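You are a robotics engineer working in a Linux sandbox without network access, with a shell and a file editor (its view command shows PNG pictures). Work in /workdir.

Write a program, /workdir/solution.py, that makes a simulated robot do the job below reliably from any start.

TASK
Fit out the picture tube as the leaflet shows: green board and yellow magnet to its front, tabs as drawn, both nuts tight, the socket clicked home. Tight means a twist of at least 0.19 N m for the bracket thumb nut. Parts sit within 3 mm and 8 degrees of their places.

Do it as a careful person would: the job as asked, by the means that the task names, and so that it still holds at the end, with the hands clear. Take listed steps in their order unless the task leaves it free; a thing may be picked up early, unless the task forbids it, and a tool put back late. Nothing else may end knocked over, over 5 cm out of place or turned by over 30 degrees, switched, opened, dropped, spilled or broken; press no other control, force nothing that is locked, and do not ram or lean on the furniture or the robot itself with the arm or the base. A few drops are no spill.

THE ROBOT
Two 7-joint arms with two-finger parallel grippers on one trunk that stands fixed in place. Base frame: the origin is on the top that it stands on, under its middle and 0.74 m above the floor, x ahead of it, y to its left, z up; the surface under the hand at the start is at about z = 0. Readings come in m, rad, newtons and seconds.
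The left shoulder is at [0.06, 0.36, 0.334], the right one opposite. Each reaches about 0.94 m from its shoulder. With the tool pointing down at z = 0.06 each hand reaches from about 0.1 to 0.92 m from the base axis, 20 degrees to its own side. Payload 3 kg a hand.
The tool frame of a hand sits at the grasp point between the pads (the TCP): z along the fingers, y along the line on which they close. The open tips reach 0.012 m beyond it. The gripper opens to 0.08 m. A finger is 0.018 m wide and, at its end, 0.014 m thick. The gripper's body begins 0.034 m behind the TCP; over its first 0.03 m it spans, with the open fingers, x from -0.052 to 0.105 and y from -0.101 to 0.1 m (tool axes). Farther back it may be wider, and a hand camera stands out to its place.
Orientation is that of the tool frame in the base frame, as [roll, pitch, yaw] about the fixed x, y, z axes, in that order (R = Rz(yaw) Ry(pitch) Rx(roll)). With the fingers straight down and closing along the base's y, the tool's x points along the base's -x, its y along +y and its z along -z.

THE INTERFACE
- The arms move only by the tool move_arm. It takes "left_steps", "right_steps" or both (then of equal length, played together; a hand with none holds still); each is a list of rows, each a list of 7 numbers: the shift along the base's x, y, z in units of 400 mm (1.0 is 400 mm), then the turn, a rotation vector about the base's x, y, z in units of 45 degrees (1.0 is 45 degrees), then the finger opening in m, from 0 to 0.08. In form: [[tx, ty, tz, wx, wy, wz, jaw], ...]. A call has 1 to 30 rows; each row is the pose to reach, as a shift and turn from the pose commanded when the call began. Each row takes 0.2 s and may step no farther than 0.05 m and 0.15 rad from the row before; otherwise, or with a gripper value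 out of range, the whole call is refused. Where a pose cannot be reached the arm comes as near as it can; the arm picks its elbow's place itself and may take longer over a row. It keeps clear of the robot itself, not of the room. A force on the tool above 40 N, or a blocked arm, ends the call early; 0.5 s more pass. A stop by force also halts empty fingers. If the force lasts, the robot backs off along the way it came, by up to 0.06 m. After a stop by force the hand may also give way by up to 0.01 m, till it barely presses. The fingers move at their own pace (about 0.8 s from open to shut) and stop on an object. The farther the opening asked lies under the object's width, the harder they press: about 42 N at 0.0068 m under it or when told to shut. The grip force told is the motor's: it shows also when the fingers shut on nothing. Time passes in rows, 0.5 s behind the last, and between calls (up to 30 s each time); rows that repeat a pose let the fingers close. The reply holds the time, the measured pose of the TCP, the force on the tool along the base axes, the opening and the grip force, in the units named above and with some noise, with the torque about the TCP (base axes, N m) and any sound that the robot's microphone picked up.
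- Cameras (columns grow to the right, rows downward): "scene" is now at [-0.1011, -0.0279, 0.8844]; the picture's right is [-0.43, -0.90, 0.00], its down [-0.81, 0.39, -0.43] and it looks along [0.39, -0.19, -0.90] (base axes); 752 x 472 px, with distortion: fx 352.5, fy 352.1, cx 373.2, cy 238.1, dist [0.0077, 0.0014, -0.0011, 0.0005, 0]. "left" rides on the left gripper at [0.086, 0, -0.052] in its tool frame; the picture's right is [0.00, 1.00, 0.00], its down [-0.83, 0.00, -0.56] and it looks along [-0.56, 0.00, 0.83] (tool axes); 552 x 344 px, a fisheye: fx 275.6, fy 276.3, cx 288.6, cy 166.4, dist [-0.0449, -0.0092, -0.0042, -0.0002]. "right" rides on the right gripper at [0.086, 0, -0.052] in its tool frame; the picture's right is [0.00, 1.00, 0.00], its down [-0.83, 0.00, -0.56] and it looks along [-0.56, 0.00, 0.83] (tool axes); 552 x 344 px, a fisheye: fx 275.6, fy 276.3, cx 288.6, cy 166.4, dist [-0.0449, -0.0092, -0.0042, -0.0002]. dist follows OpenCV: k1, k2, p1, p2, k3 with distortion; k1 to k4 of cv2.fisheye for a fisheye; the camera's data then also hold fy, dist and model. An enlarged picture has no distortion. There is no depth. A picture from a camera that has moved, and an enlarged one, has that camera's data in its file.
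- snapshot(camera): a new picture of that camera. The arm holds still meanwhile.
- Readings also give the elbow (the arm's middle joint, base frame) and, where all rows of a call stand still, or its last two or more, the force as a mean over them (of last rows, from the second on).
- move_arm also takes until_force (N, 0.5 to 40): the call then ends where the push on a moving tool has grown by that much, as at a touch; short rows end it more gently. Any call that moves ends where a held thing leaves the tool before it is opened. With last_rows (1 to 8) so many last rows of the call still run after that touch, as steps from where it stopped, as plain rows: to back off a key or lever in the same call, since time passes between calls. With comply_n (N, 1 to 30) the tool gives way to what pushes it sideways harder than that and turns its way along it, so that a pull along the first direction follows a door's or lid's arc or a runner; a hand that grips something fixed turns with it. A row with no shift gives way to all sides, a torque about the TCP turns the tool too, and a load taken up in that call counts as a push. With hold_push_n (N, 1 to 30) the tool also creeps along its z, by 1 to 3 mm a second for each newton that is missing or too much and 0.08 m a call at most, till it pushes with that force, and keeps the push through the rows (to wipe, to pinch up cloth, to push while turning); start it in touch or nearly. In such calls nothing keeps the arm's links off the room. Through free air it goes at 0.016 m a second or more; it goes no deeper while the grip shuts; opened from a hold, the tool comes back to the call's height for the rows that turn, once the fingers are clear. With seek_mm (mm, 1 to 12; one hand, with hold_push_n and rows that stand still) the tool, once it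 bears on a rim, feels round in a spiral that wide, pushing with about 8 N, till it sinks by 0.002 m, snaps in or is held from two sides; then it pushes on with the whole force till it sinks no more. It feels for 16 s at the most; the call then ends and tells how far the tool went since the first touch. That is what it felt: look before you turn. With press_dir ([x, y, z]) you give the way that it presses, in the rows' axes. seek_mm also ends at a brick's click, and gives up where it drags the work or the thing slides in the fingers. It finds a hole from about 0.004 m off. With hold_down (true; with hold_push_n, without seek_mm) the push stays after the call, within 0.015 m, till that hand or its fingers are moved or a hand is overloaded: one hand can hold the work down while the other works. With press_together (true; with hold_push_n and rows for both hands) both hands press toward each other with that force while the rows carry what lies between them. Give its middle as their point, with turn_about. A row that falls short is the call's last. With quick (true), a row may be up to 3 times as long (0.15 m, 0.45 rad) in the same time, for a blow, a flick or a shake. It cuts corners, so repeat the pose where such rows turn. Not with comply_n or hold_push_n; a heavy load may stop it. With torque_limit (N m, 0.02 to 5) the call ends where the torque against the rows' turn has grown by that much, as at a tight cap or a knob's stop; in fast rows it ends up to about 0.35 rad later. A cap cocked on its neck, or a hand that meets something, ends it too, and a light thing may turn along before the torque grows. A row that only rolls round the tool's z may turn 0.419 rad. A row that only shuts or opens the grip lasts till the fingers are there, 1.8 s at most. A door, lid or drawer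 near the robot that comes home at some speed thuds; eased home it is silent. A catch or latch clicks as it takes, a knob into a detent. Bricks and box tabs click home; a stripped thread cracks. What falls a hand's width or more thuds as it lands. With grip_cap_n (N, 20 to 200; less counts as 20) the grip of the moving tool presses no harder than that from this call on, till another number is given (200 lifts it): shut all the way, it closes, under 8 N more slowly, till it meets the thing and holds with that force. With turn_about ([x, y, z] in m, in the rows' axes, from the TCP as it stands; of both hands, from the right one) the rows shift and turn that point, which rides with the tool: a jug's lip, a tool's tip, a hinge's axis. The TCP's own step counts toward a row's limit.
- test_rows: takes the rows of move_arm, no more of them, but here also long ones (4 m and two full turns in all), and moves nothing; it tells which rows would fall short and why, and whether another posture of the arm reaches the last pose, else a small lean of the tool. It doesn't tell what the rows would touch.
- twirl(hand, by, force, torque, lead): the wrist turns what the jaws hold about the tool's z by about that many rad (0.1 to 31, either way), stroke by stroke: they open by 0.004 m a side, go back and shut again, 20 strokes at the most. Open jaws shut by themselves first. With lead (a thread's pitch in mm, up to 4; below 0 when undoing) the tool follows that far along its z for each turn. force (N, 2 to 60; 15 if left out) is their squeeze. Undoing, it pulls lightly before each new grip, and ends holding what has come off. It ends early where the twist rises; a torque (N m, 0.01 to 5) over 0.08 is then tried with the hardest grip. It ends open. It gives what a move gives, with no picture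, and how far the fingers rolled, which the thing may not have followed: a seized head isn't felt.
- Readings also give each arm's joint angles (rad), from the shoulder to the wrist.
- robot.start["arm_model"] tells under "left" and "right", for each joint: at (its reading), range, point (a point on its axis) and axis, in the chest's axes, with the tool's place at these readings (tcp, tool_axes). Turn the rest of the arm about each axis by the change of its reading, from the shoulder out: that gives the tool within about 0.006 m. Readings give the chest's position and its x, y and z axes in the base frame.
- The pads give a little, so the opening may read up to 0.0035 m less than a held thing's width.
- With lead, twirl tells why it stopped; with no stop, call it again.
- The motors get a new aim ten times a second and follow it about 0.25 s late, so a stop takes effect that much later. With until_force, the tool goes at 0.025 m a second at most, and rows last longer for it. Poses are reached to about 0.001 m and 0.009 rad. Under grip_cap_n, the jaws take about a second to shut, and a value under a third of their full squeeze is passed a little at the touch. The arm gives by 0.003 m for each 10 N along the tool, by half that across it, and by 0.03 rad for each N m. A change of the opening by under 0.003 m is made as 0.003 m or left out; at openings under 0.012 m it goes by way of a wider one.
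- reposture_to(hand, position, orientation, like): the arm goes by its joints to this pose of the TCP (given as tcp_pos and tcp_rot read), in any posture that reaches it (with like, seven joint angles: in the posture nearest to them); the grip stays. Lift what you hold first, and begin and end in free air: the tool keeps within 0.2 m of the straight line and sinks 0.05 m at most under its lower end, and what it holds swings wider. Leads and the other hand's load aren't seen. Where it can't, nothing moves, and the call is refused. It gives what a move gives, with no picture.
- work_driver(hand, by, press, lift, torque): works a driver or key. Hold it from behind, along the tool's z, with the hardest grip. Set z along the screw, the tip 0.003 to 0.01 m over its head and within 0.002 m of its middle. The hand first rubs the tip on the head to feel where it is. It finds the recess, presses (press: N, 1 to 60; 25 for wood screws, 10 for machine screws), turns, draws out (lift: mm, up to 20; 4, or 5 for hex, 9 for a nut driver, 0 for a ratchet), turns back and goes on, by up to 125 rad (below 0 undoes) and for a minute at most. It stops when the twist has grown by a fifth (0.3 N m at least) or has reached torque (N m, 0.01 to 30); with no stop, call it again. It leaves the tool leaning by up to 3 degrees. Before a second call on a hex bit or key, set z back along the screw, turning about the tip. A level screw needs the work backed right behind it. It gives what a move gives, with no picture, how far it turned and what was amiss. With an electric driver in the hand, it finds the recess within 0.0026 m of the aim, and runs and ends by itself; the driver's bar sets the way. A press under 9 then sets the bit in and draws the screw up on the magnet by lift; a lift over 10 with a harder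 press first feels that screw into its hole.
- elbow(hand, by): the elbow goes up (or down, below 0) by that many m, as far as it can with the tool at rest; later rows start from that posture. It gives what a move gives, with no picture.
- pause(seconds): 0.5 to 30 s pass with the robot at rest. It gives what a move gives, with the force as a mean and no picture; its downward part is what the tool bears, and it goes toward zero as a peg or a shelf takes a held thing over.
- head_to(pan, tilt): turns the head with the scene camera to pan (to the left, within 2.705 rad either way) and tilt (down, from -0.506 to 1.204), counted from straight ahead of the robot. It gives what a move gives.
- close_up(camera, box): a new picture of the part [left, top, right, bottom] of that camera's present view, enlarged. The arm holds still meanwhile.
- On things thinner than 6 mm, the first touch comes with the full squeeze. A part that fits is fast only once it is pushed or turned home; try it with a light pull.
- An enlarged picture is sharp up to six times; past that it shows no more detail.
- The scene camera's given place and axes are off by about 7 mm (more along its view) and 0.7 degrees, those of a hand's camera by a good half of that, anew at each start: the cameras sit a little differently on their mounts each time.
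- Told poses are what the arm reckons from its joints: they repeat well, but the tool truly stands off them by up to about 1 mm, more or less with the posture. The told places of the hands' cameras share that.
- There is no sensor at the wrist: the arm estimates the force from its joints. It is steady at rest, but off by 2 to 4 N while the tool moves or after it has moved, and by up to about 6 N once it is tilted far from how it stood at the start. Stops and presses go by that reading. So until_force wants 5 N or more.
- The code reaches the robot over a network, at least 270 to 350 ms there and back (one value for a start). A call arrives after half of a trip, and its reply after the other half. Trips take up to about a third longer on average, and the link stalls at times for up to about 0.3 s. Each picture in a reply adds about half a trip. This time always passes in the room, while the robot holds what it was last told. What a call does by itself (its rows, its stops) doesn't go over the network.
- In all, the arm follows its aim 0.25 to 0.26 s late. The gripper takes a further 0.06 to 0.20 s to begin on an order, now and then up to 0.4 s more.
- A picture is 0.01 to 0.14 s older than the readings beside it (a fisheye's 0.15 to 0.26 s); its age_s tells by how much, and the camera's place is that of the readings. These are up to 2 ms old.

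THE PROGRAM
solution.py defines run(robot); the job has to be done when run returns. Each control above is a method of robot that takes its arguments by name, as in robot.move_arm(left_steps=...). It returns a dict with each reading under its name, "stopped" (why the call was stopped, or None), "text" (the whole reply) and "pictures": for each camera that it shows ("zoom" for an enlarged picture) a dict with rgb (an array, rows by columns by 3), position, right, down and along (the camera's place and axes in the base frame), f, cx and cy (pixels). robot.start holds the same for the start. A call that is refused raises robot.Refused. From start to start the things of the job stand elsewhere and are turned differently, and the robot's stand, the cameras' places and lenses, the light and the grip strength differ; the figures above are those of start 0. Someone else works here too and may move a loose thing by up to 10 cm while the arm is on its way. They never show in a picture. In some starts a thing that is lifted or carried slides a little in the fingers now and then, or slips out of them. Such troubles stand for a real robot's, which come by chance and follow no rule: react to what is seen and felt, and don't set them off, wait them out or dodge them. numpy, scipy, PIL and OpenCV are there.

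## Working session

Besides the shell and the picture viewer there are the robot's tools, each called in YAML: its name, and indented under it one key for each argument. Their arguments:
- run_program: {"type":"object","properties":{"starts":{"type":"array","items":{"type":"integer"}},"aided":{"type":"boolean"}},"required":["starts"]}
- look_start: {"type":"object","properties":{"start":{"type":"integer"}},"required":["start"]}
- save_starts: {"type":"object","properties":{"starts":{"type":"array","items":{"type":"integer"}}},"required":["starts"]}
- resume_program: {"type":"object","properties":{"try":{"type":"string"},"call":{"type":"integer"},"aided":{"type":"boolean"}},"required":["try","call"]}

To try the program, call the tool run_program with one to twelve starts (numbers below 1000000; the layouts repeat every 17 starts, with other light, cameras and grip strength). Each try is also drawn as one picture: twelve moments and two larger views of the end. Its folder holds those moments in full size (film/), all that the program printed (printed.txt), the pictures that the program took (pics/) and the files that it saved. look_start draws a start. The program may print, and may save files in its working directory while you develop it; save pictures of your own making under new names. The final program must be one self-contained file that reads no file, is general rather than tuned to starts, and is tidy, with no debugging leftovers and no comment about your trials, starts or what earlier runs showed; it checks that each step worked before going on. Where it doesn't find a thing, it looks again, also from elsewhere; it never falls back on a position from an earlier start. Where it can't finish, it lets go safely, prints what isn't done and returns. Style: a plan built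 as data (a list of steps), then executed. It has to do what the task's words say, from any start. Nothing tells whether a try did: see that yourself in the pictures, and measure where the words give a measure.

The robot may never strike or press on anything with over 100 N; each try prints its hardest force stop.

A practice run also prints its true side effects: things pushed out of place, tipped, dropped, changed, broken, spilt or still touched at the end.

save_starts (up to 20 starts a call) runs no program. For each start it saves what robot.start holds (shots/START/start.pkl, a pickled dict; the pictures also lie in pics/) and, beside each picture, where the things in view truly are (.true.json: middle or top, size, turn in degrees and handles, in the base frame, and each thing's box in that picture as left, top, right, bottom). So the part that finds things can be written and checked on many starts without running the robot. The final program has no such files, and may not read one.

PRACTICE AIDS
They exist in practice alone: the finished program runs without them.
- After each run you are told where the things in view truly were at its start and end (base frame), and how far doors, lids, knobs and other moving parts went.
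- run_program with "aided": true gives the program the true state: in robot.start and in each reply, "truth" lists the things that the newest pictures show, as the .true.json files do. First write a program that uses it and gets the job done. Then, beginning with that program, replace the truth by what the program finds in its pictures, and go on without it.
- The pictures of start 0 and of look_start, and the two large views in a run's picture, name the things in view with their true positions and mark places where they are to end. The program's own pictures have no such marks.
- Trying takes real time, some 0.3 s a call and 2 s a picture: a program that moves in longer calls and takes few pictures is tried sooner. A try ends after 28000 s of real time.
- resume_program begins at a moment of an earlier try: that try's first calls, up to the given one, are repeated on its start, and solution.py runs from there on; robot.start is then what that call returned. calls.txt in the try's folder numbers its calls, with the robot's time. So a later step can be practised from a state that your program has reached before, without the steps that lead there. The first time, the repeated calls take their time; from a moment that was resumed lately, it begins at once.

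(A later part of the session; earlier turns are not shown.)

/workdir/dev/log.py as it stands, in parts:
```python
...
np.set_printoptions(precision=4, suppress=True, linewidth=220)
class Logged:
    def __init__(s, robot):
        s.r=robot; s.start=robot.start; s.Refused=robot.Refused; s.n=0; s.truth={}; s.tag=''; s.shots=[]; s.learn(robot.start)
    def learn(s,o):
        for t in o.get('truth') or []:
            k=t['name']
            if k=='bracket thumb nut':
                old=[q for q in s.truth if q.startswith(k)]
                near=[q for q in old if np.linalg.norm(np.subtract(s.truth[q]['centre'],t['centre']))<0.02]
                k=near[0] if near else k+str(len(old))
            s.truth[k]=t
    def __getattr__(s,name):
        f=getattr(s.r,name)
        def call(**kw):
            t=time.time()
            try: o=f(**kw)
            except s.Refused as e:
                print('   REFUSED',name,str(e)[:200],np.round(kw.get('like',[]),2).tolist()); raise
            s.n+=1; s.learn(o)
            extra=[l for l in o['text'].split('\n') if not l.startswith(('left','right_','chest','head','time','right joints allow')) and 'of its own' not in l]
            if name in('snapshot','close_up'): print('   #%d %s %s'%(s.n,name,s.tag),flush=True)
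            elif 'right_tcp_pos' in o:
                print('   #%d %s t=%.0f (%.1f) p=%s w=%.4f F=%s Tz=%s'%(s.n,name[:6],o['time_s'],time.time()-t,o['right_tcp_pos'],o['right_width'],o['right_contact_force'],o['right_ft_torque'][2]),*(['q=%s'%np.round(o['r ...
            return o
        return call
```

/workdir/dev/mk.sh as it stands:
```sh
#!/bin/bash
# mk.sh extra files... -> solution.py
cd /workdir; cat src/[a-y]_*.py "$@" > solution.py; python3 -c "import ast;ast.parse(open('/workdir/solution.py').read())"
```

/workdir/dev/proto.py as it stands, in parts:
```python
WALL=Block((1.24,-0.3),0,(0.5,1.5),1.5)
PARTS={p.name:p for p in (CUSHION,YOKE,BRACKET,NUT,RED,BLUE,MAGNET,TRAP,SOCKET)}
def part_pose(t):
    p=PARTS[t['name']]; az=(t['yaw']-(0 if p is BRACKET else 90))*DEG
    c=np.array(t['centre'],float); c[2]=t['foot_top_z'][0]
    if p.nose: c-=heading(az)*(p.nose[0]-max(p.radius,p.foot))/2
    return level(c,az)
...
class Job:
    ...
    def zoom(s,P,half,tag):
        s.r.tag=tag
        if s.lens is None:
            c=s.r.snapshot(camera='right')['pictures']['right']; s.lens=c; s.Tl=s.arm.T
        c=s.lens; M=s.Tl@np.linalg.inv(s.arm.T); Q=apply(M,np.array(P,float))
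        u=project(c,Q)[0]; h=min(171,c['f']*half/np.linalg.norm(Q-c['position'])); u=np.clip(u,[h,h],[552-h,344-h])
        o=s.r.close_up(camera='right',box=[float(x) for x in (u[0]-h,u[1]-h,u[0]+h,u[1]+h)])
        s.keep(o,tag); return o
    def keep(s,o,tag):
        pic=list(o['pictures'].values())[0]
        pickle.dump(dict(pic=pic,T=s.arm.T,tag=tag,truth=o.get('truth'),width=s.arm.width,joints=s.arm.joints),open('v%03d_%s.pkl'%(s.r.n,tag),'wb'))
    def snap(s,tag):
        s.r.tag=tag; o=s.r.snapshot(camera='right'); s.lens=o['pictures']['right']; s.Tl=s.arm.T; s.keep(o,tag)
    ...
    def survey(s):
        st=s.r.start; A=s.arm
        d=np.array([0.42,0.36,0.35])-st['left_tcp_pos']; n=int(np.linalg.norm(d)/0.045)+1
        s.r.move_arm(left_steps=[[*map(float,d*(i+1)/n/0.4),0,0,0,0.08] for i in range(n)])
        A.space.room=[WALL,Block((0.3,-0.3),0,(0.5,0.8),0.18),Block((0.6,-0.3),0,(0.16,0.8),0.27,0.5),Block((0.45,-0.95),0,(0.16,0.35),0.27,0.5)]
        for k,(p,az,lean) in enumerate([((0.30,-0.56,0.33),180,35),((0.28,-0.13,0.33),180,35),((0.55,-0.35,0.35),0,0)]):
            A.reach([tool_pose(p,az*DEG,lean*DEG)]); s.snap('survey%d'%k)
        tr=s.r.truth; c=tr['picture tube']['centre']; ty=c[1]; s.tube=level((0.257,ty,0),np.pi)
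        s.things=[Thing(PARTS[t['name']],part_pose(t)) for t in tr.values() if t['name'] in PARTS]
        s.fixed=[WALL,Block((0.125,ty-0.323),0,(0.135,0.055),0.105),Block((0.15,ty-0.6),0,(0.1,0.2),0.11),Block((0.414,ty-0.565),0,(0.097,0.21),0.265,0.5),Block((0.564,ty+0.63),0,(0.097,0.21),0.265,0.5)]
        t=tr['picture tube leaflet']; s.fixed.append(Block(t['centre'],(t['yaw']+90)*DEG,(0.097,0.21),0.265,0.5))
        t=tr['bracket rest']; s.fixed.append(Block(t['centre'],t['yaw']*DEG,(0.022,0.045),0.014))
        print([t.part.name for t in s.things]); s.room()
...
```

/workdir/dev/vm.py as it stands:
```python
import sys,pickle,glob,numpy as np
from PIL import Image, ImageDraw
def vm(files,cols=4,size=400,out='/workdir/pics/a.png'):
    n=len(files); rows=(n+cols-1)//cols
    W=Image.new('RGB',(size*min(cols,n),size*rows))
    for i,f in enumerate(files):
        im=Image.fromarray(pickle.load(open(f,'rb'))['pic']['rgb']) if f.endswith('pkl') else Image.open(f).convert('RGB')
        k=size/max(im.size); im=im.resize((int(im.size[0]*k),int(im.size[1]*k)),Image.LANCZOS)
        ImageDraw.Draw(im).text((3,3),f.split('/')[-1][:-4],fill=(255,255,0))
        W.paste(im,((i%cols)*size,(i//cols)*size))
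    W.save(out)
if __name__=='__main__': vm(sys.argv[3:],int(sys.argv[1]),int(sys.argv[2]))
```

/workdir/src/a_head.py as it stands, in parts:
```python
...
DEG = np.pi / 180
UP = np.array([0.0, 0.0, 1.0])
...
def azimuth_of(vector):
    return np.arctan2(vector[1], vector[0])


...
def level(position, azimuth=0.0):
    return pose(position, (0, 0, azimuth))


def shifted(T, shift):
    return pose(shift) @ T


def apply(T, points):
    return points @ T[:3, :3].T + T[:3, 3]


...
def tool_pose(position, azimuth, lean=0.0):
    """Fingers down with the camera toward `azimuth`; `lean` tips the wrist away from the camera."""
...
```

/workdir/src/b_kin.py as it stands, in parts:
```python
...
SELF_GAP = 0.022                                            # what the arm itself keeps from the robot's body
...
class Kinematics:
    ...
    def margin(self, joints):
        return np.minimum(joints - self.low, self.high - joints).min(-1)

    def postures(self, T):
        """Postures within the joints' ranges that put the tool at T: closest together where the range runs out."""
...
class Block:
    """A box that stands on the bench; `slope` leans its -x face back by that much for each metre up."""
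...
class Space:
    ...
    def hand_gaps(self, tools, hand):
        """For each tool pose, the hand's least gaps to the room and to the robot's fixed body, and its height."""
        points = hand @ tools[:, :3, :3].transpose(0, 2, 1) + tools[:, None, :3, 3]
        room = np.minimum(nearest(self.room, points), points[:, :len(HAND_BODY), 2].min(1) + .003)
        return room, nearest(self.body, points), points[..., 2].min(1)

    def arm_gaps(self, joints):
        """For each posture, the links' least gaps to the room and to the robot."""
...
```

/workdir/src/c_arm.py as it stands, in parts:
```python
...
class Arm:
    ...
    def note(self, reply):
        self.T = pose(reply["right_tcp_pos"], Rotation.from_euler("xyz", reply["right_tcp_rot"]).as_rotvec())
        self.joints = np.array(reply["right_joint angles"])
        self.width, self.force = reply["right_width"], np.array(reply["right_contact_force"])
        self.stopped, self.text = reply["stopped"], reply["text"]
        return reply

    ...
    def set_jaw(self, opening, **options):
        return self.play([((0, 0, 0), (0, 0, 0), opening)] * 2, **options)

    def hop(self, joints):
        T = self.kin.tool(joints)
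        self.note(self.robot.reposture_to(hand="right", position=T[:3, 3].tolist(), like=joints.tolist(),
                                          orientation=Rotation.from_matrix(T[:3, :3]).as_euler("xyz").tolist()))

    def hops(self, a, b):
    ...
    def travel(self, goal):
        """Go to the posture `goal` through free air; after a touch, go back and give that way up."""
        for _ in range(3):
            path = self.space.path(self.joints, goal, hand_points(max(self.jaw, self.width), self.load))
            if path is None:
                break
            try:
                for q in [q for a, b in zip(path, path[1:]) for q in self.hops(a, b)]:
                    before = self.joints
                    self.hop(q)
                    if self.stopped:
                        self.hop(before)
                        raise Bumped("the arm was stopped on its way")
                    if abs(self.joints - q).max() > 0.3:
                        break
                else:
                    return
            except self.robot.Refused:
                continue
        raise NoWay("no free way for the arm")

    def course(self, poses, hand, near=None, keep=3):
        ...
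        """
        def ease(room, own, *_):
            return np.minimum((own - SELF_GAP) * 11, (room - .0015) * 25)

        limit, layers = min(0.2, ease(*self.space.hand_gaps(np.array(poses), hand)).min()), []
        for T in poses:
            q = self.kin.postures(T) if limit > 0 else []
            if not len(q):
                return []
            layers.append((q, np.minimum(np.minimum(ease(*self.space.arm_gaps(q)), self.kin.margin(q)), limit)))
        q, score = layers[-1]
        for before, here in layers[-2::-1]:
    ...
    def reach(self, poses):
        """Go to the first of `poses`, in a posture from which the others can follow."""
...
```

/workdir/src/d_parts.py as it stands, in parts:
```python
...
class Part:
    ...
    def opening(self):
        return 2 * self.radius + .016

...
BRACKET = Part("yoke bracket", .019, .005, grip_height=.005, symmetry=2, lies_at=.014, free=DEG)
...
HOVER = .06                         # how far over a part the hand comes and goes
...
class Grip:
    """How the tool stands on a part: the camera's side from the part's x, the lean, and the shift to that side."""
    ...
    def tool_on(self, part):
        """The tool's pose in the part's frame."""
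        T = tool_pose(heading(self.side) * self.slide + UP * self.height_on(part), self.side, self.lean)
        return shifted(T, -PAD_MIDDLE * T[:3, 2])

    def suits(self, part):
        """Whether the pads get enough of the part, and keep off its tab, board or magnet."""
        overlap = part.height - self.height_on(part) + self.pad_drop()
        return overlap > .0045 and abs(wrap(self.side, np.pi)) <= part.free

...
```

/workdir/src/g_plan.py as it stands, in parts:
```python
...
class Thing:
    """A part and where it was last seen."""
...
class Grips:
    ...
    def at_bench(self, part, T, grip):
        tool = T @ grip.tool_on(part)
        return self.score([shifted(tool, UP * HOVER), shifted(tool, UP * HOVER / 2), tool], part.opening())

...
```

```bash
cd /workdir; python3 - <<'E'
import re
s=open('src/c_arm.py').read()
s=s.replace('''        def ease(room, own, *_):
            return np.minimum((own - SELF_GAP) * 11, (room - .0015) * 25)

        limit, layers = min(0.2, ease(*self.space.hand_gaps(np.array(poses), hand)).min()), []
        for T in poses:
            q = self.kin.postures(T) if limit > 0 else []
            if not len(q):
                return []
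            layers.append((q, np.minimum(np.minimum(ease(*self.space.arm_gaps(q)), self.kin.margin(q)), limit)))
''','''        room, own, _ = self.space.hand_gaps(np.array(poses), hand)
        limit, layers = min(0.2, (room.min() - .0015) * 25, (own.min() - SELF_GAP) * 11), []
        for T in poses:
            q = self.kin.postures(T) if limit > 0 else []
            if not len(q):
                return []
            room, own = self.space.arm_gaps(q)
            layers.append((q, np.minimum(np.min([(room - .006) * 7, (own - SELF_GAP) * 11, self.kin.margin(q)], 0), limit)))
''')
s=s.replace('''    def hop(self, joints):
        T = self.kin.tool(joints)
        self.note(self.robot.reposture_to(hand="right", position=T[:3, 3].tolist(), like=joints.tolist(),
                                          orientation=Rotation.from_matrix(T[:3, :3]).as_euler("xyz").tolist()))
''','''    def hop(self, joints, splits=2):
        """One move by the joints; where it is refused, it is tried in halves."""
        T = self.kin.tool(joints)
        try:
            self.note(self.robot.reposture_to(hand="right", position=T[:3, 3].tolist(), like=joints.tolist(),
                                              orientation=Rotation.from_matrix(T[:3, :3]).as_euler("xyz").tolist()))
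        except self.robot.Refused:
            if not splits:
                raise
            self.hop((self.joints + joints) / 2, splits - 1)
            if not self.stopped:
                self.hop(joints, splits - 1)
''')
s=s.replace("for _ in range(3):\n            path","for _ in range(5):\n            path")
open('src/c_arm.py','w').write(s)
E
cat > dev/r4.py <<'E'
def run(robot):
    J=Job(Logged(robot)); s=J; st=s.r.start; A=s.arm
    d=np.array([0.42,0.36,0.35])-st['left_tcp_pos']; n=int(np.linalg.norm(d)/0.045)+1
    s.r.move_arm(left_steps=[[*map(float,d*(i+1)/n/0.4),0,0,0,0.08] for i in range(n)])
    A.space.room=[WALL,Block((0.64,-0.3),0,(0.5,1.5),0.28)]
    for k,(p,az,lean) in enumerate([((0.33,y,0.33),180,25) for y in (-0.68,-0.46,-0.24,-0.02)]+[((0.56,y,0.35),0,0) for y in (-0.15,-0.55)]):
        A.reach([tool_pose(p,az*DEG,lean*DEG)]); s.snap('survey%d'%k)
        if k<4: s.keep(s.r.close_up(camera='right',box=[166,0,410,244]),'tile%d'%k)
        if k==0: s.keep(s.r.close_up(camera='scene',box=[226,0,526,300]),'scene')
    tr=s.r.truth; c=tr['picture tube']['centre']; ty=c[1]; s.tube=level((0.257,ty,0),np.pi)
    s.things=[Thing(PARTS[t['name']],part_pose(t)) for t in tr.values() if t['name'] in PARTS]
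    s.fixed=[WALL,Block((0.125,ty-0.323),0,(0.135,0.055),0.105),Block((0.15,ty-0.6),0,(0.1,0.2),0.11),Block((0.414,ty-0.565),0,(0.097,0.21),0.265,0.5),Block((0.564,ty+0.63),0,(0.097,0.21),0.265,0.5)]
    t=lf=tr['picture tube leaflet']; s.fixed.append(Block(t['centre'],(t['yaw']+90)*DEG,(0.097,0.21),0.265,0.5))
    t=tr['bracket rest']; s.fixed.append(Block(t['centre'],t['yaw']*DEG,(0.022,0.045),0.014))
    s.room(); pickle.dump(tr,open('truth.pkl','wb'))
    L=level(lf['centre'],(lf['yaw']+90)*DEG); P=apply(L,np.array([-0.075,-0.15,-0.085]))
    A.reach([tool_pose((P[0]-0.07,P[1],0.25),np.pi,10*DEG)]); s.zoom(P,0.07,'leaflet')
    toward=azimuth_of(A.kin.shoulder-s.tube[:3,3])
    for k,(a,l,d) in enumerate([(-60,35,.15),(0,45,.11),(60,35,.15)]):
        T=tool_pose((0,0,0),toward+a*DEG,l*DEG); cam=apply(T,np.array([.086,0,-.052])); ax=T[:3,:3]@np.array([-.56,0,.83])
        T[:3,3]=np.array([0.257,ty,0.164])-ax*d-cam
        A.reach([T]); s.zoom(np.array([0.257,ty,0.1]),0.095,'cal%d'%k)
    for th in sorted(s.things,key=lambda t:t.T[1,3]):
        part=th.part; s.room(th)
        takes=[(s.G.at_bench(part,th.T,g)-0.03*abs(g.lean-35*DEG),g) for lean in ((35,45) if part is BRACKET else (0,20,35,50,57)) for side in range(0,360,20) for g in [Grip(side*DEG,lean*DEG,-0.06 if part is BRACKET else 0)] if g.suits(part)]
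        sc,grip=max(takes,key=lambda t:t[0]); print(part.name,sc,grip)
        if sc<=0: continue
        tool=th.T@grip.tool_on(part); A.set_jaw(part.opening()); s.room()
        try: A.reach([shifted(tool,UP*HOVER),shifted(tool,UP*HOVER/2)])
        except NoWay as e: print('NOWAY',e); continue
        s.zoom(th.T[:3,3],0.1 if part is BRACKET else 0.05,'pre_'+part.name.replace(' ','-'))
E
dev/mk.sh dev/log.py dev/proto.py dev/r4.py
```

```text
(no output)
```

run_program:
  starts: [17,18,19,20]
  aided: true

```text
start 17: the program ran to its end; ended at 108 s after 67 calls; force stops 0; side effects: none; picture: runs/029_start17/film.png
truly, at the start (base frame, m): rubber cushion ring middle [0.406, -0.335, 0.004], turned 113.0 degrees; deflection yoke middle [0.171, -0.202, 0.016], turned -148.0 degrees; yoke bracket middle [0.315, -0.539, 0.017], turned 4.0 degrees; red centring ring middle [0.4, -0.429, 0.004], turned -141.0 degrees; blue centring ring middle [0.391, -0.087, 0.004], turned -178.0 degrees; focus magnet middle [0.29, -0.191, 0.007], turned -97.0 degrees; ion trap middle [0.351, -0.161, 0.005], turned -19.0 degrees; bracket thumb nut middle [0.157, -0.523, 0.007], turned -157.0 degrees; bracket thumb nut middle [0.291, -0.635, 0.007], turned -96.0 degrees; neck socket middle [0.364, -0.63, 0.009], turned -165.0 degrees; picture tube leaflet middle [0.595, -0.362, 0.133], turned -99.0 degrees; bracket rest middle [0.315, -0.539, 0.007], turned -86.0 degrees; picture tube middle [0.257, -0.4, 0.086], turned -90.0 degrees; tall glass tube middle [0.229, -0.698, 0.053], turned -90.0 degrees; detent star middle [0.32, 0.01, 0.006], turned -90.0 degrees; turret leaflet middle [0.564, 0.23, 0.133], turned -90.0 degrees
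truly, at the end (base frame, m): rubber cushion ring middle [0.406, -0.335, 0.004], turned 113.0 degrees; deflection yoke middle [0.171, -0.202, 0.016], turned -148.0 degrees; yoke bracket middle [0.315, -0.539, 0.017], turned 4.0 degrees; red centring ring middle [0.4, -0.429, 0.004], turned -141.0 degrees; blue centring ring middle [0.391, -0.087, 0.004], turned -178.0 degrees; focus magnet middle [0.29, -0.191, 0.007], turned -97.0 degrees; ion trap middle [0.351, -0.161, 0.005], turned -19.0 degrees; neck socket middle [0.364, -0.63, 0.009], turned -165.0 degrees; detent star middle [0.32, 0.01, 0.006], turned -90.0 degrees; channel knob middle [0.24, -0.005, 0.01], turned -90.0 degrees; nylon collar middle [0.25, 0.055, 0.005], turned -90.0 degrees; retaining plate middle [0.31, 0.095, 0.007], turned -90.0 degrees; turret thumb nut middle [0.225, 0.11, 0.007], turned -90.0 degrees; brown channel strip middle [0.324, 0.35, 0.039], turned -90.0 degrees; green channel strip middle [0.324, 0.39, 0.039], turned -90.0 degrees; turret leaflet middle [0.564, 0.23, 0.133], turned -90.0 degrees
59, slide=0)
   #47 move_a t=77 (2.3) p=[0.1571, -0.5246, 0.0757] w=0.0499 F=[1.8, 1.5, 1.6] Tz=0.09 
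   #48 repost t=78 (3.7) p=[0.272, -0.5263, 0.0868] w=0.0499 F=[-0.5, 0.2, -0.5] Tz=0.08 q=[-2.19, -1.13, 1.67, 2.72, 1.21, 1.54, -0.4] 
   #49 repost t=80 (2.0) p=[0.4056, -0.4349, 0.0759] w=0.0499 F=[-1.4, 0.1, 1.2] Tz=-0.19 q=[-1.84, -1.01, 1.79, 2.53, 1.09, 1.23, -0.79] 
   #50 close_up pre_red-centring-ring
rubber cushion ring 0.2420306677911904 Grip(side=2.792526803190927, lean=0.3490658503988659, slide=0)
   #51 move_a t=83 (2.4) p=[0.4053, -0.4351, 0.0756] w=0.0581 F=[-1.7, 0.3, 0.6] Tz=-0.18 
   #52 repost t=85 (2.8) p=[0.4066, -0.3351, 0.0754] w=0.0581 F=[-1.0, -1.4, 0.6] Tz=0.01 q=[-1.54, -1.01, 1.78, 2.55, 1.11, 1.23, -0.77] 
   #53 close_up pre_rubber-cushion-ring
deflection yoke 0.20392156035343195 Grip(side=2.792526803190927, lean=0.9948376736367679, slide=0)
   #54 move_a t=87 (1.9) p=[0.4067, -0.3353, 0.0753] w=0.0619 F=[-1.2, -1.4, 0.5] Tz=0.0 
   #55 repost t=89 (2.3) p=[0.4228, -0.2515, 0.2563] w=0.0619 F=[-0.4, 0.3, -0.9] Tz=-0.1 q=[-1.25, -0.74, 1.36, 2.32, 0.61, 1.61, -0.66] 
   #56 repost t=91 (4.5) p=[0.3032, -0.1802, 0.2352] w=0.0619 F=[0.2, 0.4, 2.9] Tz=-0.18 q=[-0.21, -0.32, 0.9, 2.54, 0.09, 1.44, -0.39] 
   #57 repost t=94 (3.3) p=[0.1708, -0.2007, 0.0887] w=0.0619 F=[-1.8, 1.8, 2.4] Tz=0.16 q=[0.87, 0.18, 0.41, 2.77, -0.49, 1.22, -0.05] 
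   #58 close_up pre_deflection-yoke
focus magnet 0.2482237335490671 Grip(side=0.6981317007977318, lean=0.6108652381980153, slide=0)
   #59 move_a t=97 (3.5) p=[0.1708, -0.2007, 0.0888] w=0.0619 F=[-1.8, 1.8, 2.3] Tz=0.16 
   #60 repost t=100 (3.1) p=[0.2914, -0.19, 0.0763] w=0.0619 F=[-2.6, 0.4, 1.5] Tz=-0.01 q=[1.13, 0.18, -0.48, 2.65, 0.14, 0.95, -0.06] 
   #61 close_up pre_focus-magnet
ion trap 0.2615079456926495 Grip(side=5.934119456780721, lean=0.6108652381980153, slide=0)
   #62 move_a t=102 (1.7) p=[0.2912, -0.1901, 0.0762] w=0.0451 F=[-2.6, 0.4, 1.5] Tz=0.0 
   #63 repost t=104 (1.4) p=[0.3546, -0.1541, 0.0756] w=0.0451 F=[-1.7, -0.5, 4.0] Tz=0.03 q=[1.26, 0.35, -0.56, 2.43, 0.06, 1.02, -0.28] 
   #64 close_up pre_ion-trap
blue centring ring 0.2857593143788322 Grip(side=2.443460952792061, lean=0.6108652381980153, slide=0)
   #65 move_a t=106 (2.2) p=[0.354, -0.1549, 0.0756] w=0.0499 F=[-1.0, 1.3, 3.0] Tz=0.08 
   #66 repost t=108 (3.2) p=[0.3926, -0.0929, 0.0762] w=0.0499 F=[-2.2, -0.7, 0.7] Tz=-0.13 q=[1.22, 0.49, -0.5, 2.19, 0.12, 1.13, -0.29] 
   #67 close_up pre_blue-centring-ring

start 18: the program ran to its end; ended at 126 s after 70 calls; force stops 0; side effects: none; picture: runs/029_start18/film.png
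truly, at the start (base frame, m): rubber cushion ring middle [0.097, -0.021, 0.004], turned -6.0 degrees; deflection yoke middle [0.066, -0.154, 0.016], turned -62.0 degrees; yoke bracket middle [0.271, -0.389, 0.017], turned -8.0 degrees; red centring ring middle [0.344, -0.07, 0.004], turned 168.0 degrees; blue centring ring middle [0.155, -0.15, 0.004], turned -177.0 degrees; focus magnet middle [0.214, -0.097, 0.007], turned -96.0 degrees; ion trap middle [0.288, 0.028, 0.005], turned -23.0 degrees; bracket thumb nut middle [0.179, -0.461, 0.007], turned -74.0 degrees; bracket thumb nut middle [0.286, -0.461, 0.007], turned -102.0 degrees; neck socket middle [0.378, -0.471, 0.009], turned -89.0 degrees; tall glass tube middle [0.229, -0.548, 0.053], turned -90.0 degrees; picture tube leaflet middle [0.55, -0.211, 0.133], turned -101.0 degrees; black metal tube middle [0.229, -0.598, 0.036], turned -90.0 degrees; yellow coil can middle [0.177, -0.548, 0.037], turned -90.0 degrees; bracket rest middle [0.271, -0.389, 0.007], turned -98.0 degrees; red metal tube middle [0.177, -0.598, 0.036], turned -90.0 degrees
truly, at the end (base frame, m): rubber cushion ring middle [0.097, -0.021, 0.004], turned -6.0 degrees; deflection yoke middle [0.066, -0.154, 0.016], turned -62.0 degrees; yoke bracket middle [0.271, -0.389, 0.017], turned -8.0 degrees; red centring ring middle [0.344, -0.07, 0.004], turned 168.0 degrees; blue centring ring middle [0.155, -0.15, 0.004], turned -177.0 degrees; focus magnet middle [0.214, -0.097, 0.007], turned -96.0 degrees; ion trap middle [0.288, 0.028, 0.005], turned -23.0 degrees; bracket thumb nut middle [0.286, -0.461, 0.007], turned -102.0 degrees; neck socket middle [0.378, -0.471, 0.009], turned -89.0 degrees; channel knob middle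 [0.24, 0.145, 0.01], turned -90.0 degrees; detent star middle [0.32, 0.16, 0.006], turned -90.0 degrees; nylon collar middle [0.25, 0.205, 0.005], turned -90.0 degrees; retaining plate middle [0.31, 0.245, 0.007], turned -90.0 degrees; turret thumb nut middle [0.225, 0.26, 0.007], turned -90.0 degrees; picture tube middle [0.257, -0.25, 0.086], turned -90.0 degrees; turret leaflet middle [0.564, 0.38, 0.133], turned -90.0 degrees
q=[0.3, -0.17, 0.92, 2.77, 1.53, 0.7, -0.27] 
   #51 repost t=92 (3.4) p=[0.1701, -0.0359, 0.0818] w=0.0620 F=[-1.7, -1.2, 0.4] Tz=0.15 q=[0.19, 0.16, 1.09, 2.76, 2.07, 0.16, -0.85] 
   #52 repost t=94 (2.3) p=[0.0681, -0.154, 0.0902] w=0.0620 F=[1.7, -2.3, -0.9] Tz=-0.1 q=[0.02, 0.57, 1.33, 2.74, 2.58, -0.45, -1.4] 
   #53 close_up pre_deflection-yoke
focus magnet 0.2532136329764625 Grip(side=1.0471975511965976, lean=0.6108652381980153, slide=0)
   #54 move_a t=96 (2.5) p=[0.0681, -0.1542, 0.0901] w=0.0620 F=[0.8, -2.1, -0.4] Tz=-0.02 
   #55 repost t=99 (4.2) p=[0.1326, 0.0045, 0.0808] w=0.0620 F=[-0.7, -2.5, -0.2] Tz=0.02 q=[-0.04, 0.46, 1.3, 2.72, 1.7, 0.13, -0.94] 
   #56 repost t=101 (2.9) p=[0.0919, 0.024, 0.1177] w=0.0620 F=[0.5, -1.0, 2.4] Tz=0.09 q=[-0.14, 0.44, 1.3, 2.69, 0.78, 0.63, -0.47] 
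   #57 repost t=104 (4.3) p=[0.2154, -0.0955, 0.0763] w=0.0620 F=[-1.3, -3.1, -0.5] Tz=-0.17 q=[-0.44, 0.95, 1.3, 2.52, -0.85, 1.33, 0.76] 
   #58 close_up pre_focus-magnet
red centring ring 0.2796064302526055 Grip(side=2.443460952792061, lean=0.6108652381980153, slide=0)
   #59 move_a t=107 (2.3) p=[0.2154, -0.0955, 0.076] w=0.0500 F=[-1.1, -3.5, -0.5] Tz=-0.21 
   #60 repost t=108 (2.1) p=[0.3441, -0.0759, 0.0764] w=0.0500 F=[-2.2, -2.7, 0.8] Tz=-0.14 q=[-0.42, 0.93, 1.17, 2.22, -0.73, 1.36, 0.67] 
   #61 close_up pre_red-centring-ring
rubber cushion ring 0.17114146153862703 Grip(side=4.886921905584122, lean=0.8726646259971648, slide=0)
   #62 move_a t=110 (1.6) p=[0.3439, -0.0759, 0.0763] w=0.0580 F=[-2.2, -3.1, 0.9] Tz=-0.14 
   #63 repost t=112 (3.8) p=[0.0989, -0.0214, 0.076] w=0.0580 F=[0.5, -2.6, 0.9] Tz=-0.28 q=[-0.39, 1.13, 1.17, 2.63, -0.58, 0.82, 1.38] 
   #64 close_up pre_rubber-cushion-ring
ion trap 0.289010254811249 Grip(side=5.934119456780721, lean=0.6108652381980153, slide=0)
   #65 move_a t=114 (2.1) p=[0.0992, -0.0213, 0.0759] w=0.0450 F=[0.4, -2.7, 1.1] Tz=-0.22 
   #66 repost t=117 (3.8) p=[0.1985, -0.0054, 0.0592] w=0.0450 F=[-1.0, -3.1, -0.6] Tz=-0.14 q=[-0.25, 0.69, 1.15, 2.64, -1.1, 0.59, 0.6] 
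   #67 repost t=120 (4.6) p=[0.2093, -0.0144, 0.0568] w=0.0450 F=[0.5, -3.4, 0.1] Tz=0.12 q=[-0.01, 0.44, 0.87, 2.68, -1.64, 0.24, -0.85] 
   #68 repost t=122 (2.4) p=[0.3938, 0.0139, 0.0816] w=0.0450 F=[-0.1, -1.6, -0.8] Tz=0.02 q=[0.64, 0.35, 0.22, 2.35, -0.84, 0.55, -0.92] 
   #69 repost t=125 (3.1) p=[0.2912, 0.0344, 0.0761] w=0.0450 F=[-2.3, -4.5, -0.1] Tz=-0.24 q=[1.44, 0.55, -0.45, 2.06, 0.34, 1.23, -0.07] 
   #70 close_up pre_ion-trap

start 19: the program ran to its end; ended at 111 s after 72 calls; force stops 0; side effects: none; picture: runs/029_start19/film.png
truly, at the start (base frame, m): rubber cushion ring middle [0.378, -0.391, 0.004], turned -2.0 degrees; deflection yoke middle [0.328, -0.3, 0.016], turned -166.0 degrees; yoke bracket middle [0.229, -0.592, 0.017], turned 1.0 degrees; red centring ring middle [0.274, -0.22, 0.004], turned 91.0 degrees; blue centring ring middle [0.333, -0.135, 0.004], turned 161.0 degrees; focus magnet middle [0.178, -0.274, 0.007], turned -73.0 degrees; ion trap middle [0.354, -0.478, 0.005], turned 49.0 degrees; bracket thumb nut middle [0.136, -0.655, 0.007], turned -100.0 degrees; bracket thumb nut middle [0.367, -0.535, 0.007], turned -90.0 degrees; neck socket middle [0.398, -0.674, 0.009], turned -108.0 degrees; picture tube leaflet middle [0.559, -0.512, 0.133], turned -94.0 degrees; picture tube middle [0.257, -0.45, 0.086], turned -90.0 degrees; bracket rest middle [0.229, -0.592, 0.007], turned -89.0 degrees; tall glass tube middle [0.229, -0.748, 0.053], turned -90.0 degrees; yellow coil can middle [0.177, -0.748, 0.037], turned -90.0 degrees; black metal tube middle [0.229, -0.798, 0.036], turned -90.0 degrees
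truly, at the end (base frame, m): rubber cushion ring middle [0.378, -0.391, 0.004], turned -2.0 degrees; deflection yoke middle [0.328, -0.3, 0.016], turned -166.0 degrees; yoke bracket middle [0.229, -0.592, 0.017], turned 1.0 degrees; red centring ring middle [0.274, -0.22, 0.004], turned 91.0 degrees; blue centring ring middle [0.333, -0.135, 0.004], turned 161.0 degrees; focus magnet middle [0.178, -0.274, 0.007], turned -73.0 degrees; ion trap middle [0.354, -0.478, 0.005], turned 49.0 degrees; bracket thumb nut middle [0.367, -0.535, 0.007], turned -90.0 degrees; neck socket middle [0.398, -0.674, 0.009], turned -108.0 degrees; detent star middle [0.32, -0.04, 0.006], turned -90.0 degrees; channel knob middle [0.24, -0.055, 0.01], turned -90.0 degrees; nylon collar middle [0.25, 0.005, 0.005], turned -90.0 degrees; retaining plate middle [0.31, 0.045, 0.007], turned -90.0 degrees; turret thumb nut middle [0.225, 0.06, 0.007], turned -90.0 degrees; picture tube middle [0.257, -0.45, 0.086], turned -90.0 degrees; green channel strip middle [0.324, 0.34, 0.039], turned -90.0 degrees
 0.85] 
   #52 close_up pre_bracket-thumb-nut
ion trap 0.22875755165919845 Grip(side=3.490658503988659, lean=0.6108652381980153, slide=0)
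   #53 move_a t=85 (1.5) p=[0.3678, -0.5358, 0.0755] w=0.0449 F=[-0.1, -0.8, -0.4] Tz=-0.03 
   #54 repost t=86 (2.8) p=[0.3512, -0.4748, 0.0756] w=0.0449 F=[0.9, 1.1, -1.0] Tz=-0.08 q=[-1.85, 1.11, 1.33, 2.48, -0.98, 1.49, 0.76] 
   #55 close_up pre_ion-trap
rubber cushion ring 0.2340581278376303 Grip(side=4.537856055185257, lean=0.3490658503988659, slide=0)
   #56 move_a t=89 (2.6) p=[0.3513, -0.4749, 0.0756] w=0.0581 F=[0.8, 0.9, -1.1] Tz=-0.08 
   #57 repost t=90 (2.1) p=[0.3794, -0.3913, 0.0758] w=0.0581 F=[0.7, -0.5, -1.0] Tz=0.04 q=[-1.73, 1.04, 1.38, 2.64, -1.13, 1.23, 0.89] 
   #58 close_up pre_rubber-cushion-ring
deflection yoke 0.2267054670917032 Grip(side=2.792526803190927, lean=0.9948376736367679, slide=0)
   #59 move_a t=92 (1.9) p=[0.3792, -0.3915, 0.0757] w=0.0620 F=[0.8, -0.6, -0.9] Tz=0.02 
   #60 repost t=94 (2.4) p=[0.4016, -0.3513, 0.1578] w=0.0620 F=[-1.5, -1.3, 0.0] Tz=-0.14 q=[-1.66, 0.4, 1.83, 2.66, -0.86, 1.16, 0.28] 
   #61 repost t=96 (2.3) p=[0.329, -0.298, 0.0885] w=0.0620 F=[-0.7, 1.0, 0.9] Tz=0.08 q=[-1.58, -0.34, 2.27, 2.7, -0.5, 1.02, -0.4] 
   #62 close_up pre_deflection-yoke
focus magnet 0.15699893910228946 Grip(side=0.3490658503988659, lean=0.8726646259971648, slide=0)
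   #63 move_a t=98 (1.6) p=[0.3289, -0.2982, 0.0883] w=0.0620 F=[-0.8, 1.1, 0.9] Tz=0.1 
   #64 repost t=101 (2.8) p=[0.3079, -0.3054, 0.1477] w=0.0620 F=[0.3, -1.2, 0.6] Tz=-0.13 q=[-1.38, 0.54, 1.77, 2.74, -0.8, 1.44, 0.28] 
   #65 repost t=103 (2.9) p=[0.1797, -0.2726, 0.0754] w=0.0620 F=[0.9, 2.1, 0.3] Tz=0.03 q=[-1.16, 1.32, 1.28, 2.78, -1.05, 1.77, 0.92] 
   #66 close_up pre_focus-magnet
red centring ring 0.23799474996859205 Grip(side=3.839724354387525, lean=0.6108652381980153, slide=0)
   #67 move_a t=105 (2.6) p=[0.1801, -0.2727, 0.0754] w=0.0499 F=[0.8, 2.0, 0.4] Tz=0.03 
   #68 repost t=107 (1.7) p=[0.2684, -0.2193, 0.0763] w=0.0499 F=[0.8, 0.6, -0.6] Tz=-0.14 q=[-1.02, 1.14, 1.38, 2.66, -1.07, 1.54, 0.76] 
   #69 close_up pre_red-centring-ring
blue centring ring 0.2657908182336704 Grip(side=2.443460952792061, lean=0.6108652381980153, slide=0)
   #70 move_a t=109 (2.4) p=[0.2683, -0.2194, 0.0763] w=0.0499 F=[0.9, 0.7, -0.5] Tz=-0.12 
   #71 repost t=110 (3.0) p=[0.3321, -0.1402, 0.0757] w=0.0499 F=[-0.5, 0.6, -0.3] Tz=-0.12 q=[-0.73, 1.08, 1.29, 2.37, -0.89, 1.43, 0.81] 
   #72 close_up pre_blue-centring-ring

start 20: the program ran to its end; ended at 146 s after 78 calls; force stops 0; side effects: none; picture: runs/029_start20/film.png
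truly, at the start (base frame, m): rubber cushion ring middle [0.195, -0.255, 0.004], turned -76.0 degrees; deflection yoke middle [0.393, -0.436, 0.016], turned 155.0 degrees; yoke bracket middle [0.28, -0.535, 0.017], turned 0.0 degrees; red centring ring middle [0.059, -0.113, 0.004], turned -63.0 degrees; blue centring ring middle [0.426, -0.275, 0.004], turned -93.0 degrees; focus magnet middle [0.246, -0.079, 0.007], turned -59.0 degrees; ion trap middle [0.345, -0.148, 0.005], turned 108.0 degrees; bracket thumb nut middle [0.226, -0.591, 0.007], turned -68.0 degrees; bracket thumb nut middle [0.159, -0.621, 0.007], turned -60.0 degrees; neck socket middle [0.405, -0.545, 0.009], turned -57.0 degrees; picture tube leaflet middle [0.602, -0.439, 0.133], turned -94.0 degrees; turret leaflet middle [0.564, 0.23, 0.133], turned -90.0 degrees; detent star middle [0.32, 0.01, 0.006], turned -90.0 degrees; retaining plate middle [0.31, 0.095, 0.007], turned -90.0 degrees; bracket rest middle [0.28, -0.535, 0.007], turned -90.0 degrees; picture tube middle [0.257, -0.4, 0.086], turned -90.0 degrees
truly, at the end (base frame, m): rubber cushion ring middle [0.195, -0.255, 0.004], turned -76.0 degrees; deflection yoke middle [0.393, -0.436, 0.016], turned 155.0 degrees; yoke bracket middle [0.28, -0.535, 0.017], turned 0.0 degrees; red centring ring middle [0.059, -0.113, 0.004], turned -63.0 degrees; blue centring ring middle [0.426, -0.275, 0.004], turned -93.0 degrees; focus magnet middle [0.246, -0.079, 0.007], turned -59.0 degrees; ion trap middle [0.345, -0.148, 0.005], turned 108.0 degrees; bracket thumb nut middle [0.226, -0.591, 0.007], turned -68.0 degrees; neck socket middle [0.405, -0.545, 0.009], turned -57.0 degrees; channel knob middle [0.24, -0.005, 0.01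], turned -90.0 degrees; detent star middle [0.32, 0.01, 0.006], turned -90.0 degrees; nylon collar middle [0.25, 0.055, 0.005], turned -90.0 degrees; retaining plate middle [0.31, 0.095, 0.007], turned -90.0 degrees; turret thumb nut middle [0.225, 0.11, 0.007], turned -90.0 degrees; turret drum middle [0.27, 0.23, 0.081], turned -90.0 degrees; brown channel strip middle [0.324, 0.35, 0.039], turned -90.0 degrees
4, -0.4351, 0.0895] w=0.0500 F=[-0.4, 1.3, -0.5] Tz=0.18 
   #59 repost t=109 (2.6) p=[0.4342, -0.2757, 0.0754] w=0.0500 F=[-0.6, 1.9, -0.9] Tz=0.04 q=[1.62, 1.02, -1.34, 2.44, 1.14, 1.31, -0.56] 
   #60 close_up pre_blue-centring-ring
rubber cushion ring 0.16393613983708533 Grip(side=0.6981317007977318, lean=0.8726646259971648, slide=0)
   #61 move_a t=111 (2.2) p=[0.4342, -0.2757, 0.0755] w=0.0580 F=[-0.7, 2.0, -1.0] Tz=0.08 
   #62 repost t=113 (2.6) p=[0.4805, -0.2861, 0.2921] w=0.0580 F=[-0.9, 0.9, -0.3] Tz=-0.15 q=[1.88, 0.79, -1.99, 2.41, 0.97, 1.46, -1.06] 
   #63 repost t=116 (3.1) p=[0.1959, -0.2528, 0.0757] w=0.0580 F=[0.4, 1.1, 0.1] Tz=0.04 q=[2.2, 0.48, -1.21, 2.82, 0.39, 1.12, -0.48] 
   #64 close_up pre_rubber-cushion-ring
ion trap 0.2627684259764911 Grip(side=3.141592653589793, lean=0.6108652381980153, slide=0)
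   #65 move_a t=118 (2.7) p=[0.1961, -0.253, 0.0757] w=0.0451 F=[0.3, 1.1, 0.3] Tz=0.07 
   #66 repost t=120 (2.1) p=[0.341, -0.1498, 0.0758] w=0.0451 F=[0.0, 1.5, 0.4] Tz=0.16 q=[1.68, 0.58, -1.05, 2.41, 0.68, 1.21, -0.27] 
   #67 close_up pre_ion-trap
red centring ring 0.18666330122478353 Grip(side=5.585053606381854, lean=0.6108652381980153, slide=0)
   #68 move_a t=122 (2.0) p=[0.341, -0.1498, 0.0757] w=0.0500 F=[0.0, 1.6, 0.4] Tz=0.18 
   #69 repost t=126 (4.2) p=[0.378, -0.1365, 0.0743] w=0.0500 F=[1.0, 1.0, 1.8] Tz=0.02 q=[1.2, 0.25, -0.44, 2.57, -0.58, 0.67, -0.91] 
   #70 repost t=129 (3.6) p=[0.1501, -0.0612, 0.0927] w=0.0500 F=[1.0, 1.1, 0.0] Tz=0.02 q=[0.32, 0.19, 0.57, 2.72, -2.23, -0.17, -1.7] 
   #71 repost t=131 (3.9) p=[0.0668, -0.1103, 0.0757] w=0.0500 F=[0.8, 1.9, 0.9] Tz=0.03 q=[0.24, 0.57, 0.62, 2.63, -2.61, -0.4, -2.62] 
   #72 close_up pre_red-centring-ring
focus magnet 0.2625512571503229 Grip(side=0.3490658503988659, lean=0.6108652381980153, slide=0)
   #73 move_a t=135 (3.2) p=[0.0669, -0.1101, 0.0757] w=0.0610 F=[0.8, 2.0, 0.8] Tz=0.04 
   #74 repost t=138 (2.8) p=[0.1607, -0.0505, 0.0874] w=0.0610 F=[-0.4, -0.2, -0.3] Tz=-0.04 q=[0.67, 0.18, 0.24, 2.69, -2.16, -0.17, -1.85] 
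   #75 repost t=142 (5.3) p=[0.2997, -0.1517, 0.0634] w=0.0610 F=[1.6, 2.4, 0.4] Tz=-0.06 q=[0.3, 0.28, 0.59, 2.61, -0.8, 1.0, 0.23] 
   #76 repost t=143 (2.1) p=[0.2547, -0.1763, 0.0731] w=0.0610 F=[0.2, 1.4, 0.7] Tz=0.04 q=[-0.16, 0.52, 0.98, 2.54, -0.64, 1.33, 0.7] 
   #77 repost t=145 (2.1) p=[0.247, -0.0779, 0.0764] w=0.0610 F=[-0.1, 1.5, -0.1] Tz=0.05 q=[-0.41, 0.98, 1.27, 2.42, -0.84, 1.37, 0.75] 
   #78 close_up pre_focus-magnet
```

```bash
cd /workdir; grep -c REFUSED runs/029_*/printed.txt; grep -h "NOWAY\|stopped" runs/029_*/printed.txt | cut -c1-200; python3 dev/vm.py 5 390 runs/029_start18/v*{tile,scene,leaflet,cal}*.pkl runs/029_start18/v*survey5*.pkl runs/029_start19/v*{tile1,scene,leaflet,cal1,survey4}*.pkl
```

```text
runs/029_start17/printed.txt:0
runs/029_start18/printed.txt:0
runs/029_start19/printed.txt:0
runs/029_start20/printed.txt:0
```

View /workdir/pics/a.png

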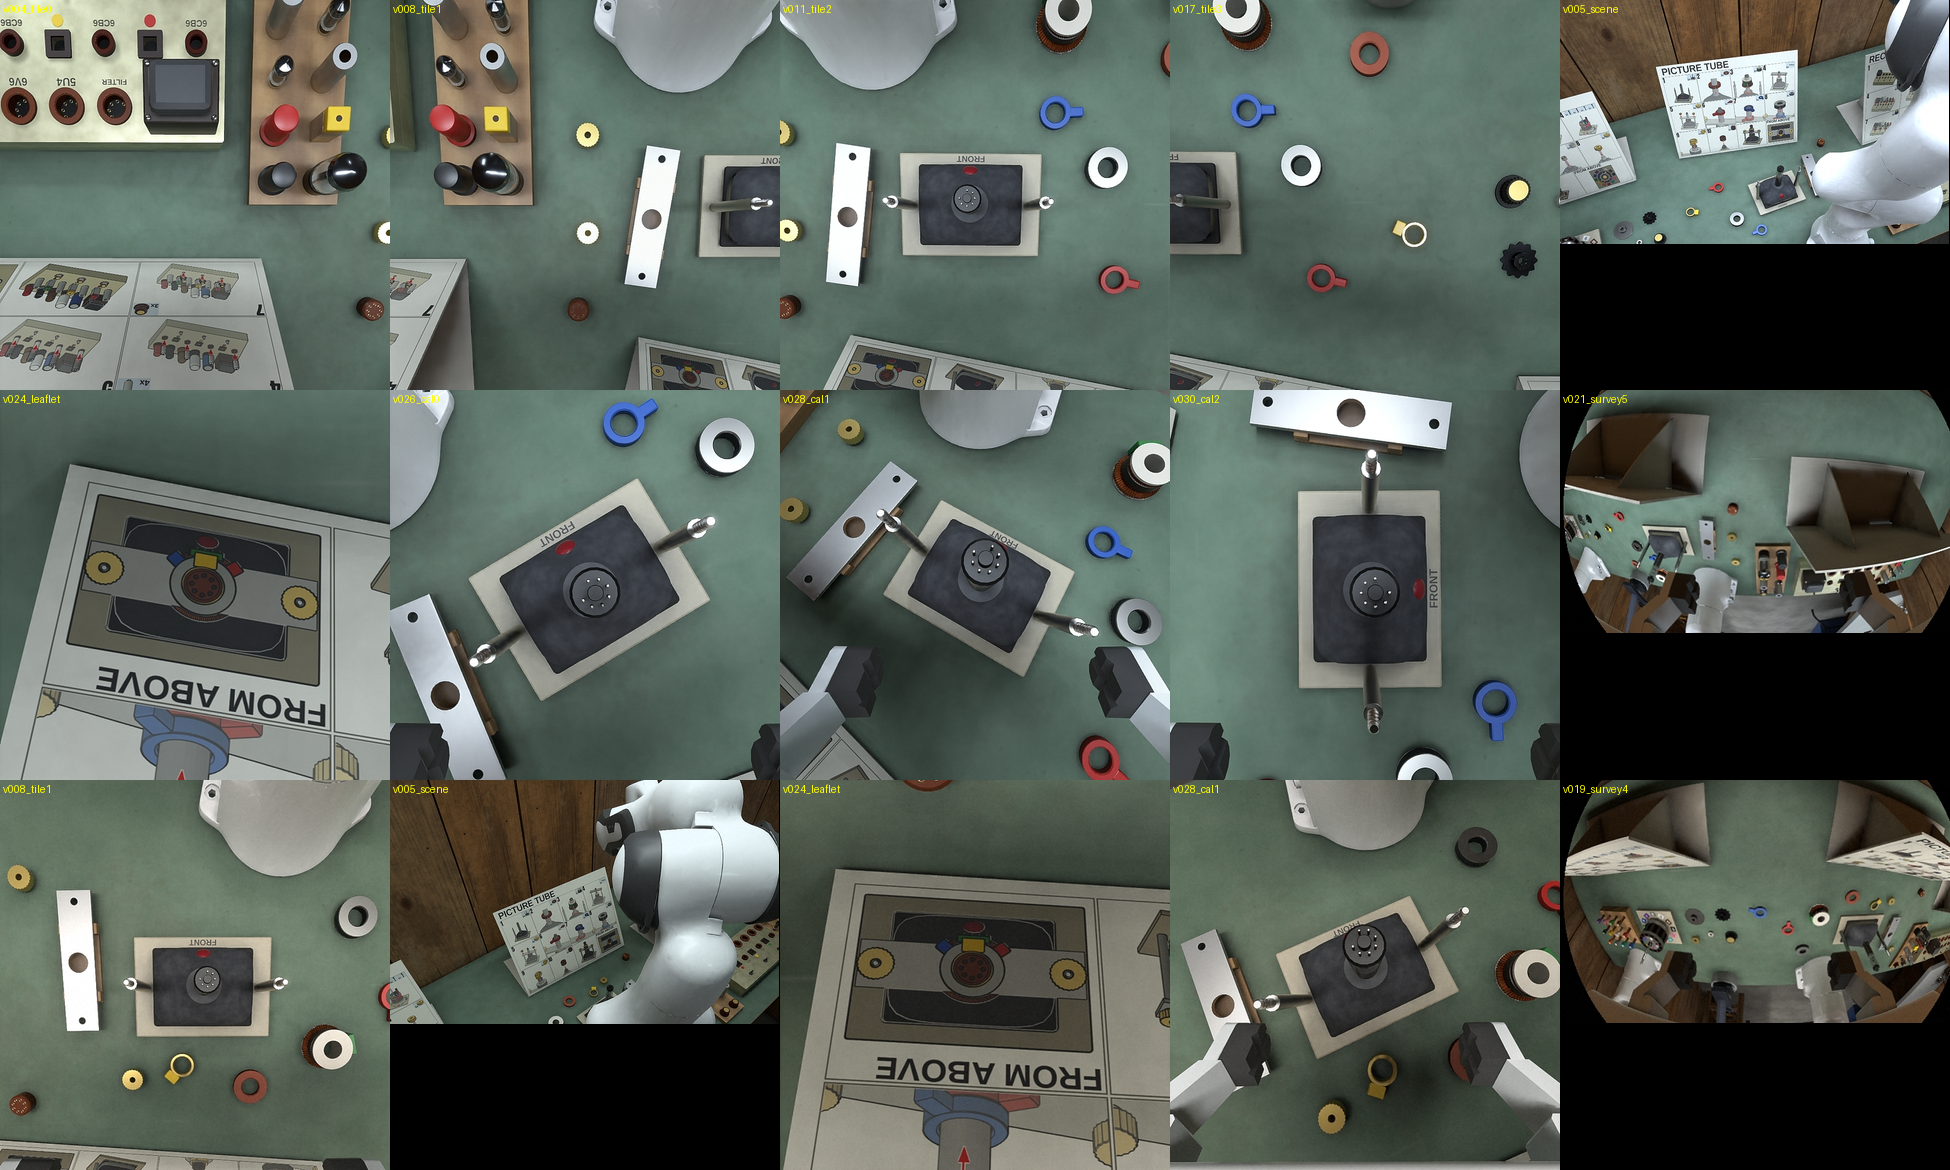

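```bash
cd /workdir; python3 - <<'E'
s=open('dev/log.py').read()
s=s.replace("class Logged:","""import builtins
LOG=open('log.txt','w')
def log(*a,**k): builtins.print(*a,file=LOG,flush=True)
class Logged:""").replace("print('   ","log('   ")
s=s.replace("o['stopped'] or '',*extra","(o['stopped'] or '')[:110],*[e[:110] for e in extra if e!=o['stopped'] and 'stops so far' not in e]")
open('dev/log.py','w').write(s)
s=open('dev/r4.py').read()
s=s.replace("((0.33,y,0.33),180,25) for y in (-0.68,-0.46,-0.24,-0.02)","((0.30,y,0.35),180,26) for y in (-0.63,-0.43,-0.23,-0.03)").replace("[166,0,410,244]","[158,0,418,260]").replace("print(part.name,sc,grip)","log(part.name,sc,grip)")
s=s.replace("        if k==0: s.keep(s.r.close_up(camera='scene',box=[226,0,526,300]),'scene')\n","")
open('dev/r4.py','w').write(s)
E
dev/mk.sh dev/log.py dev/proto.py dev/r4.py
```

```text
(no output)
```

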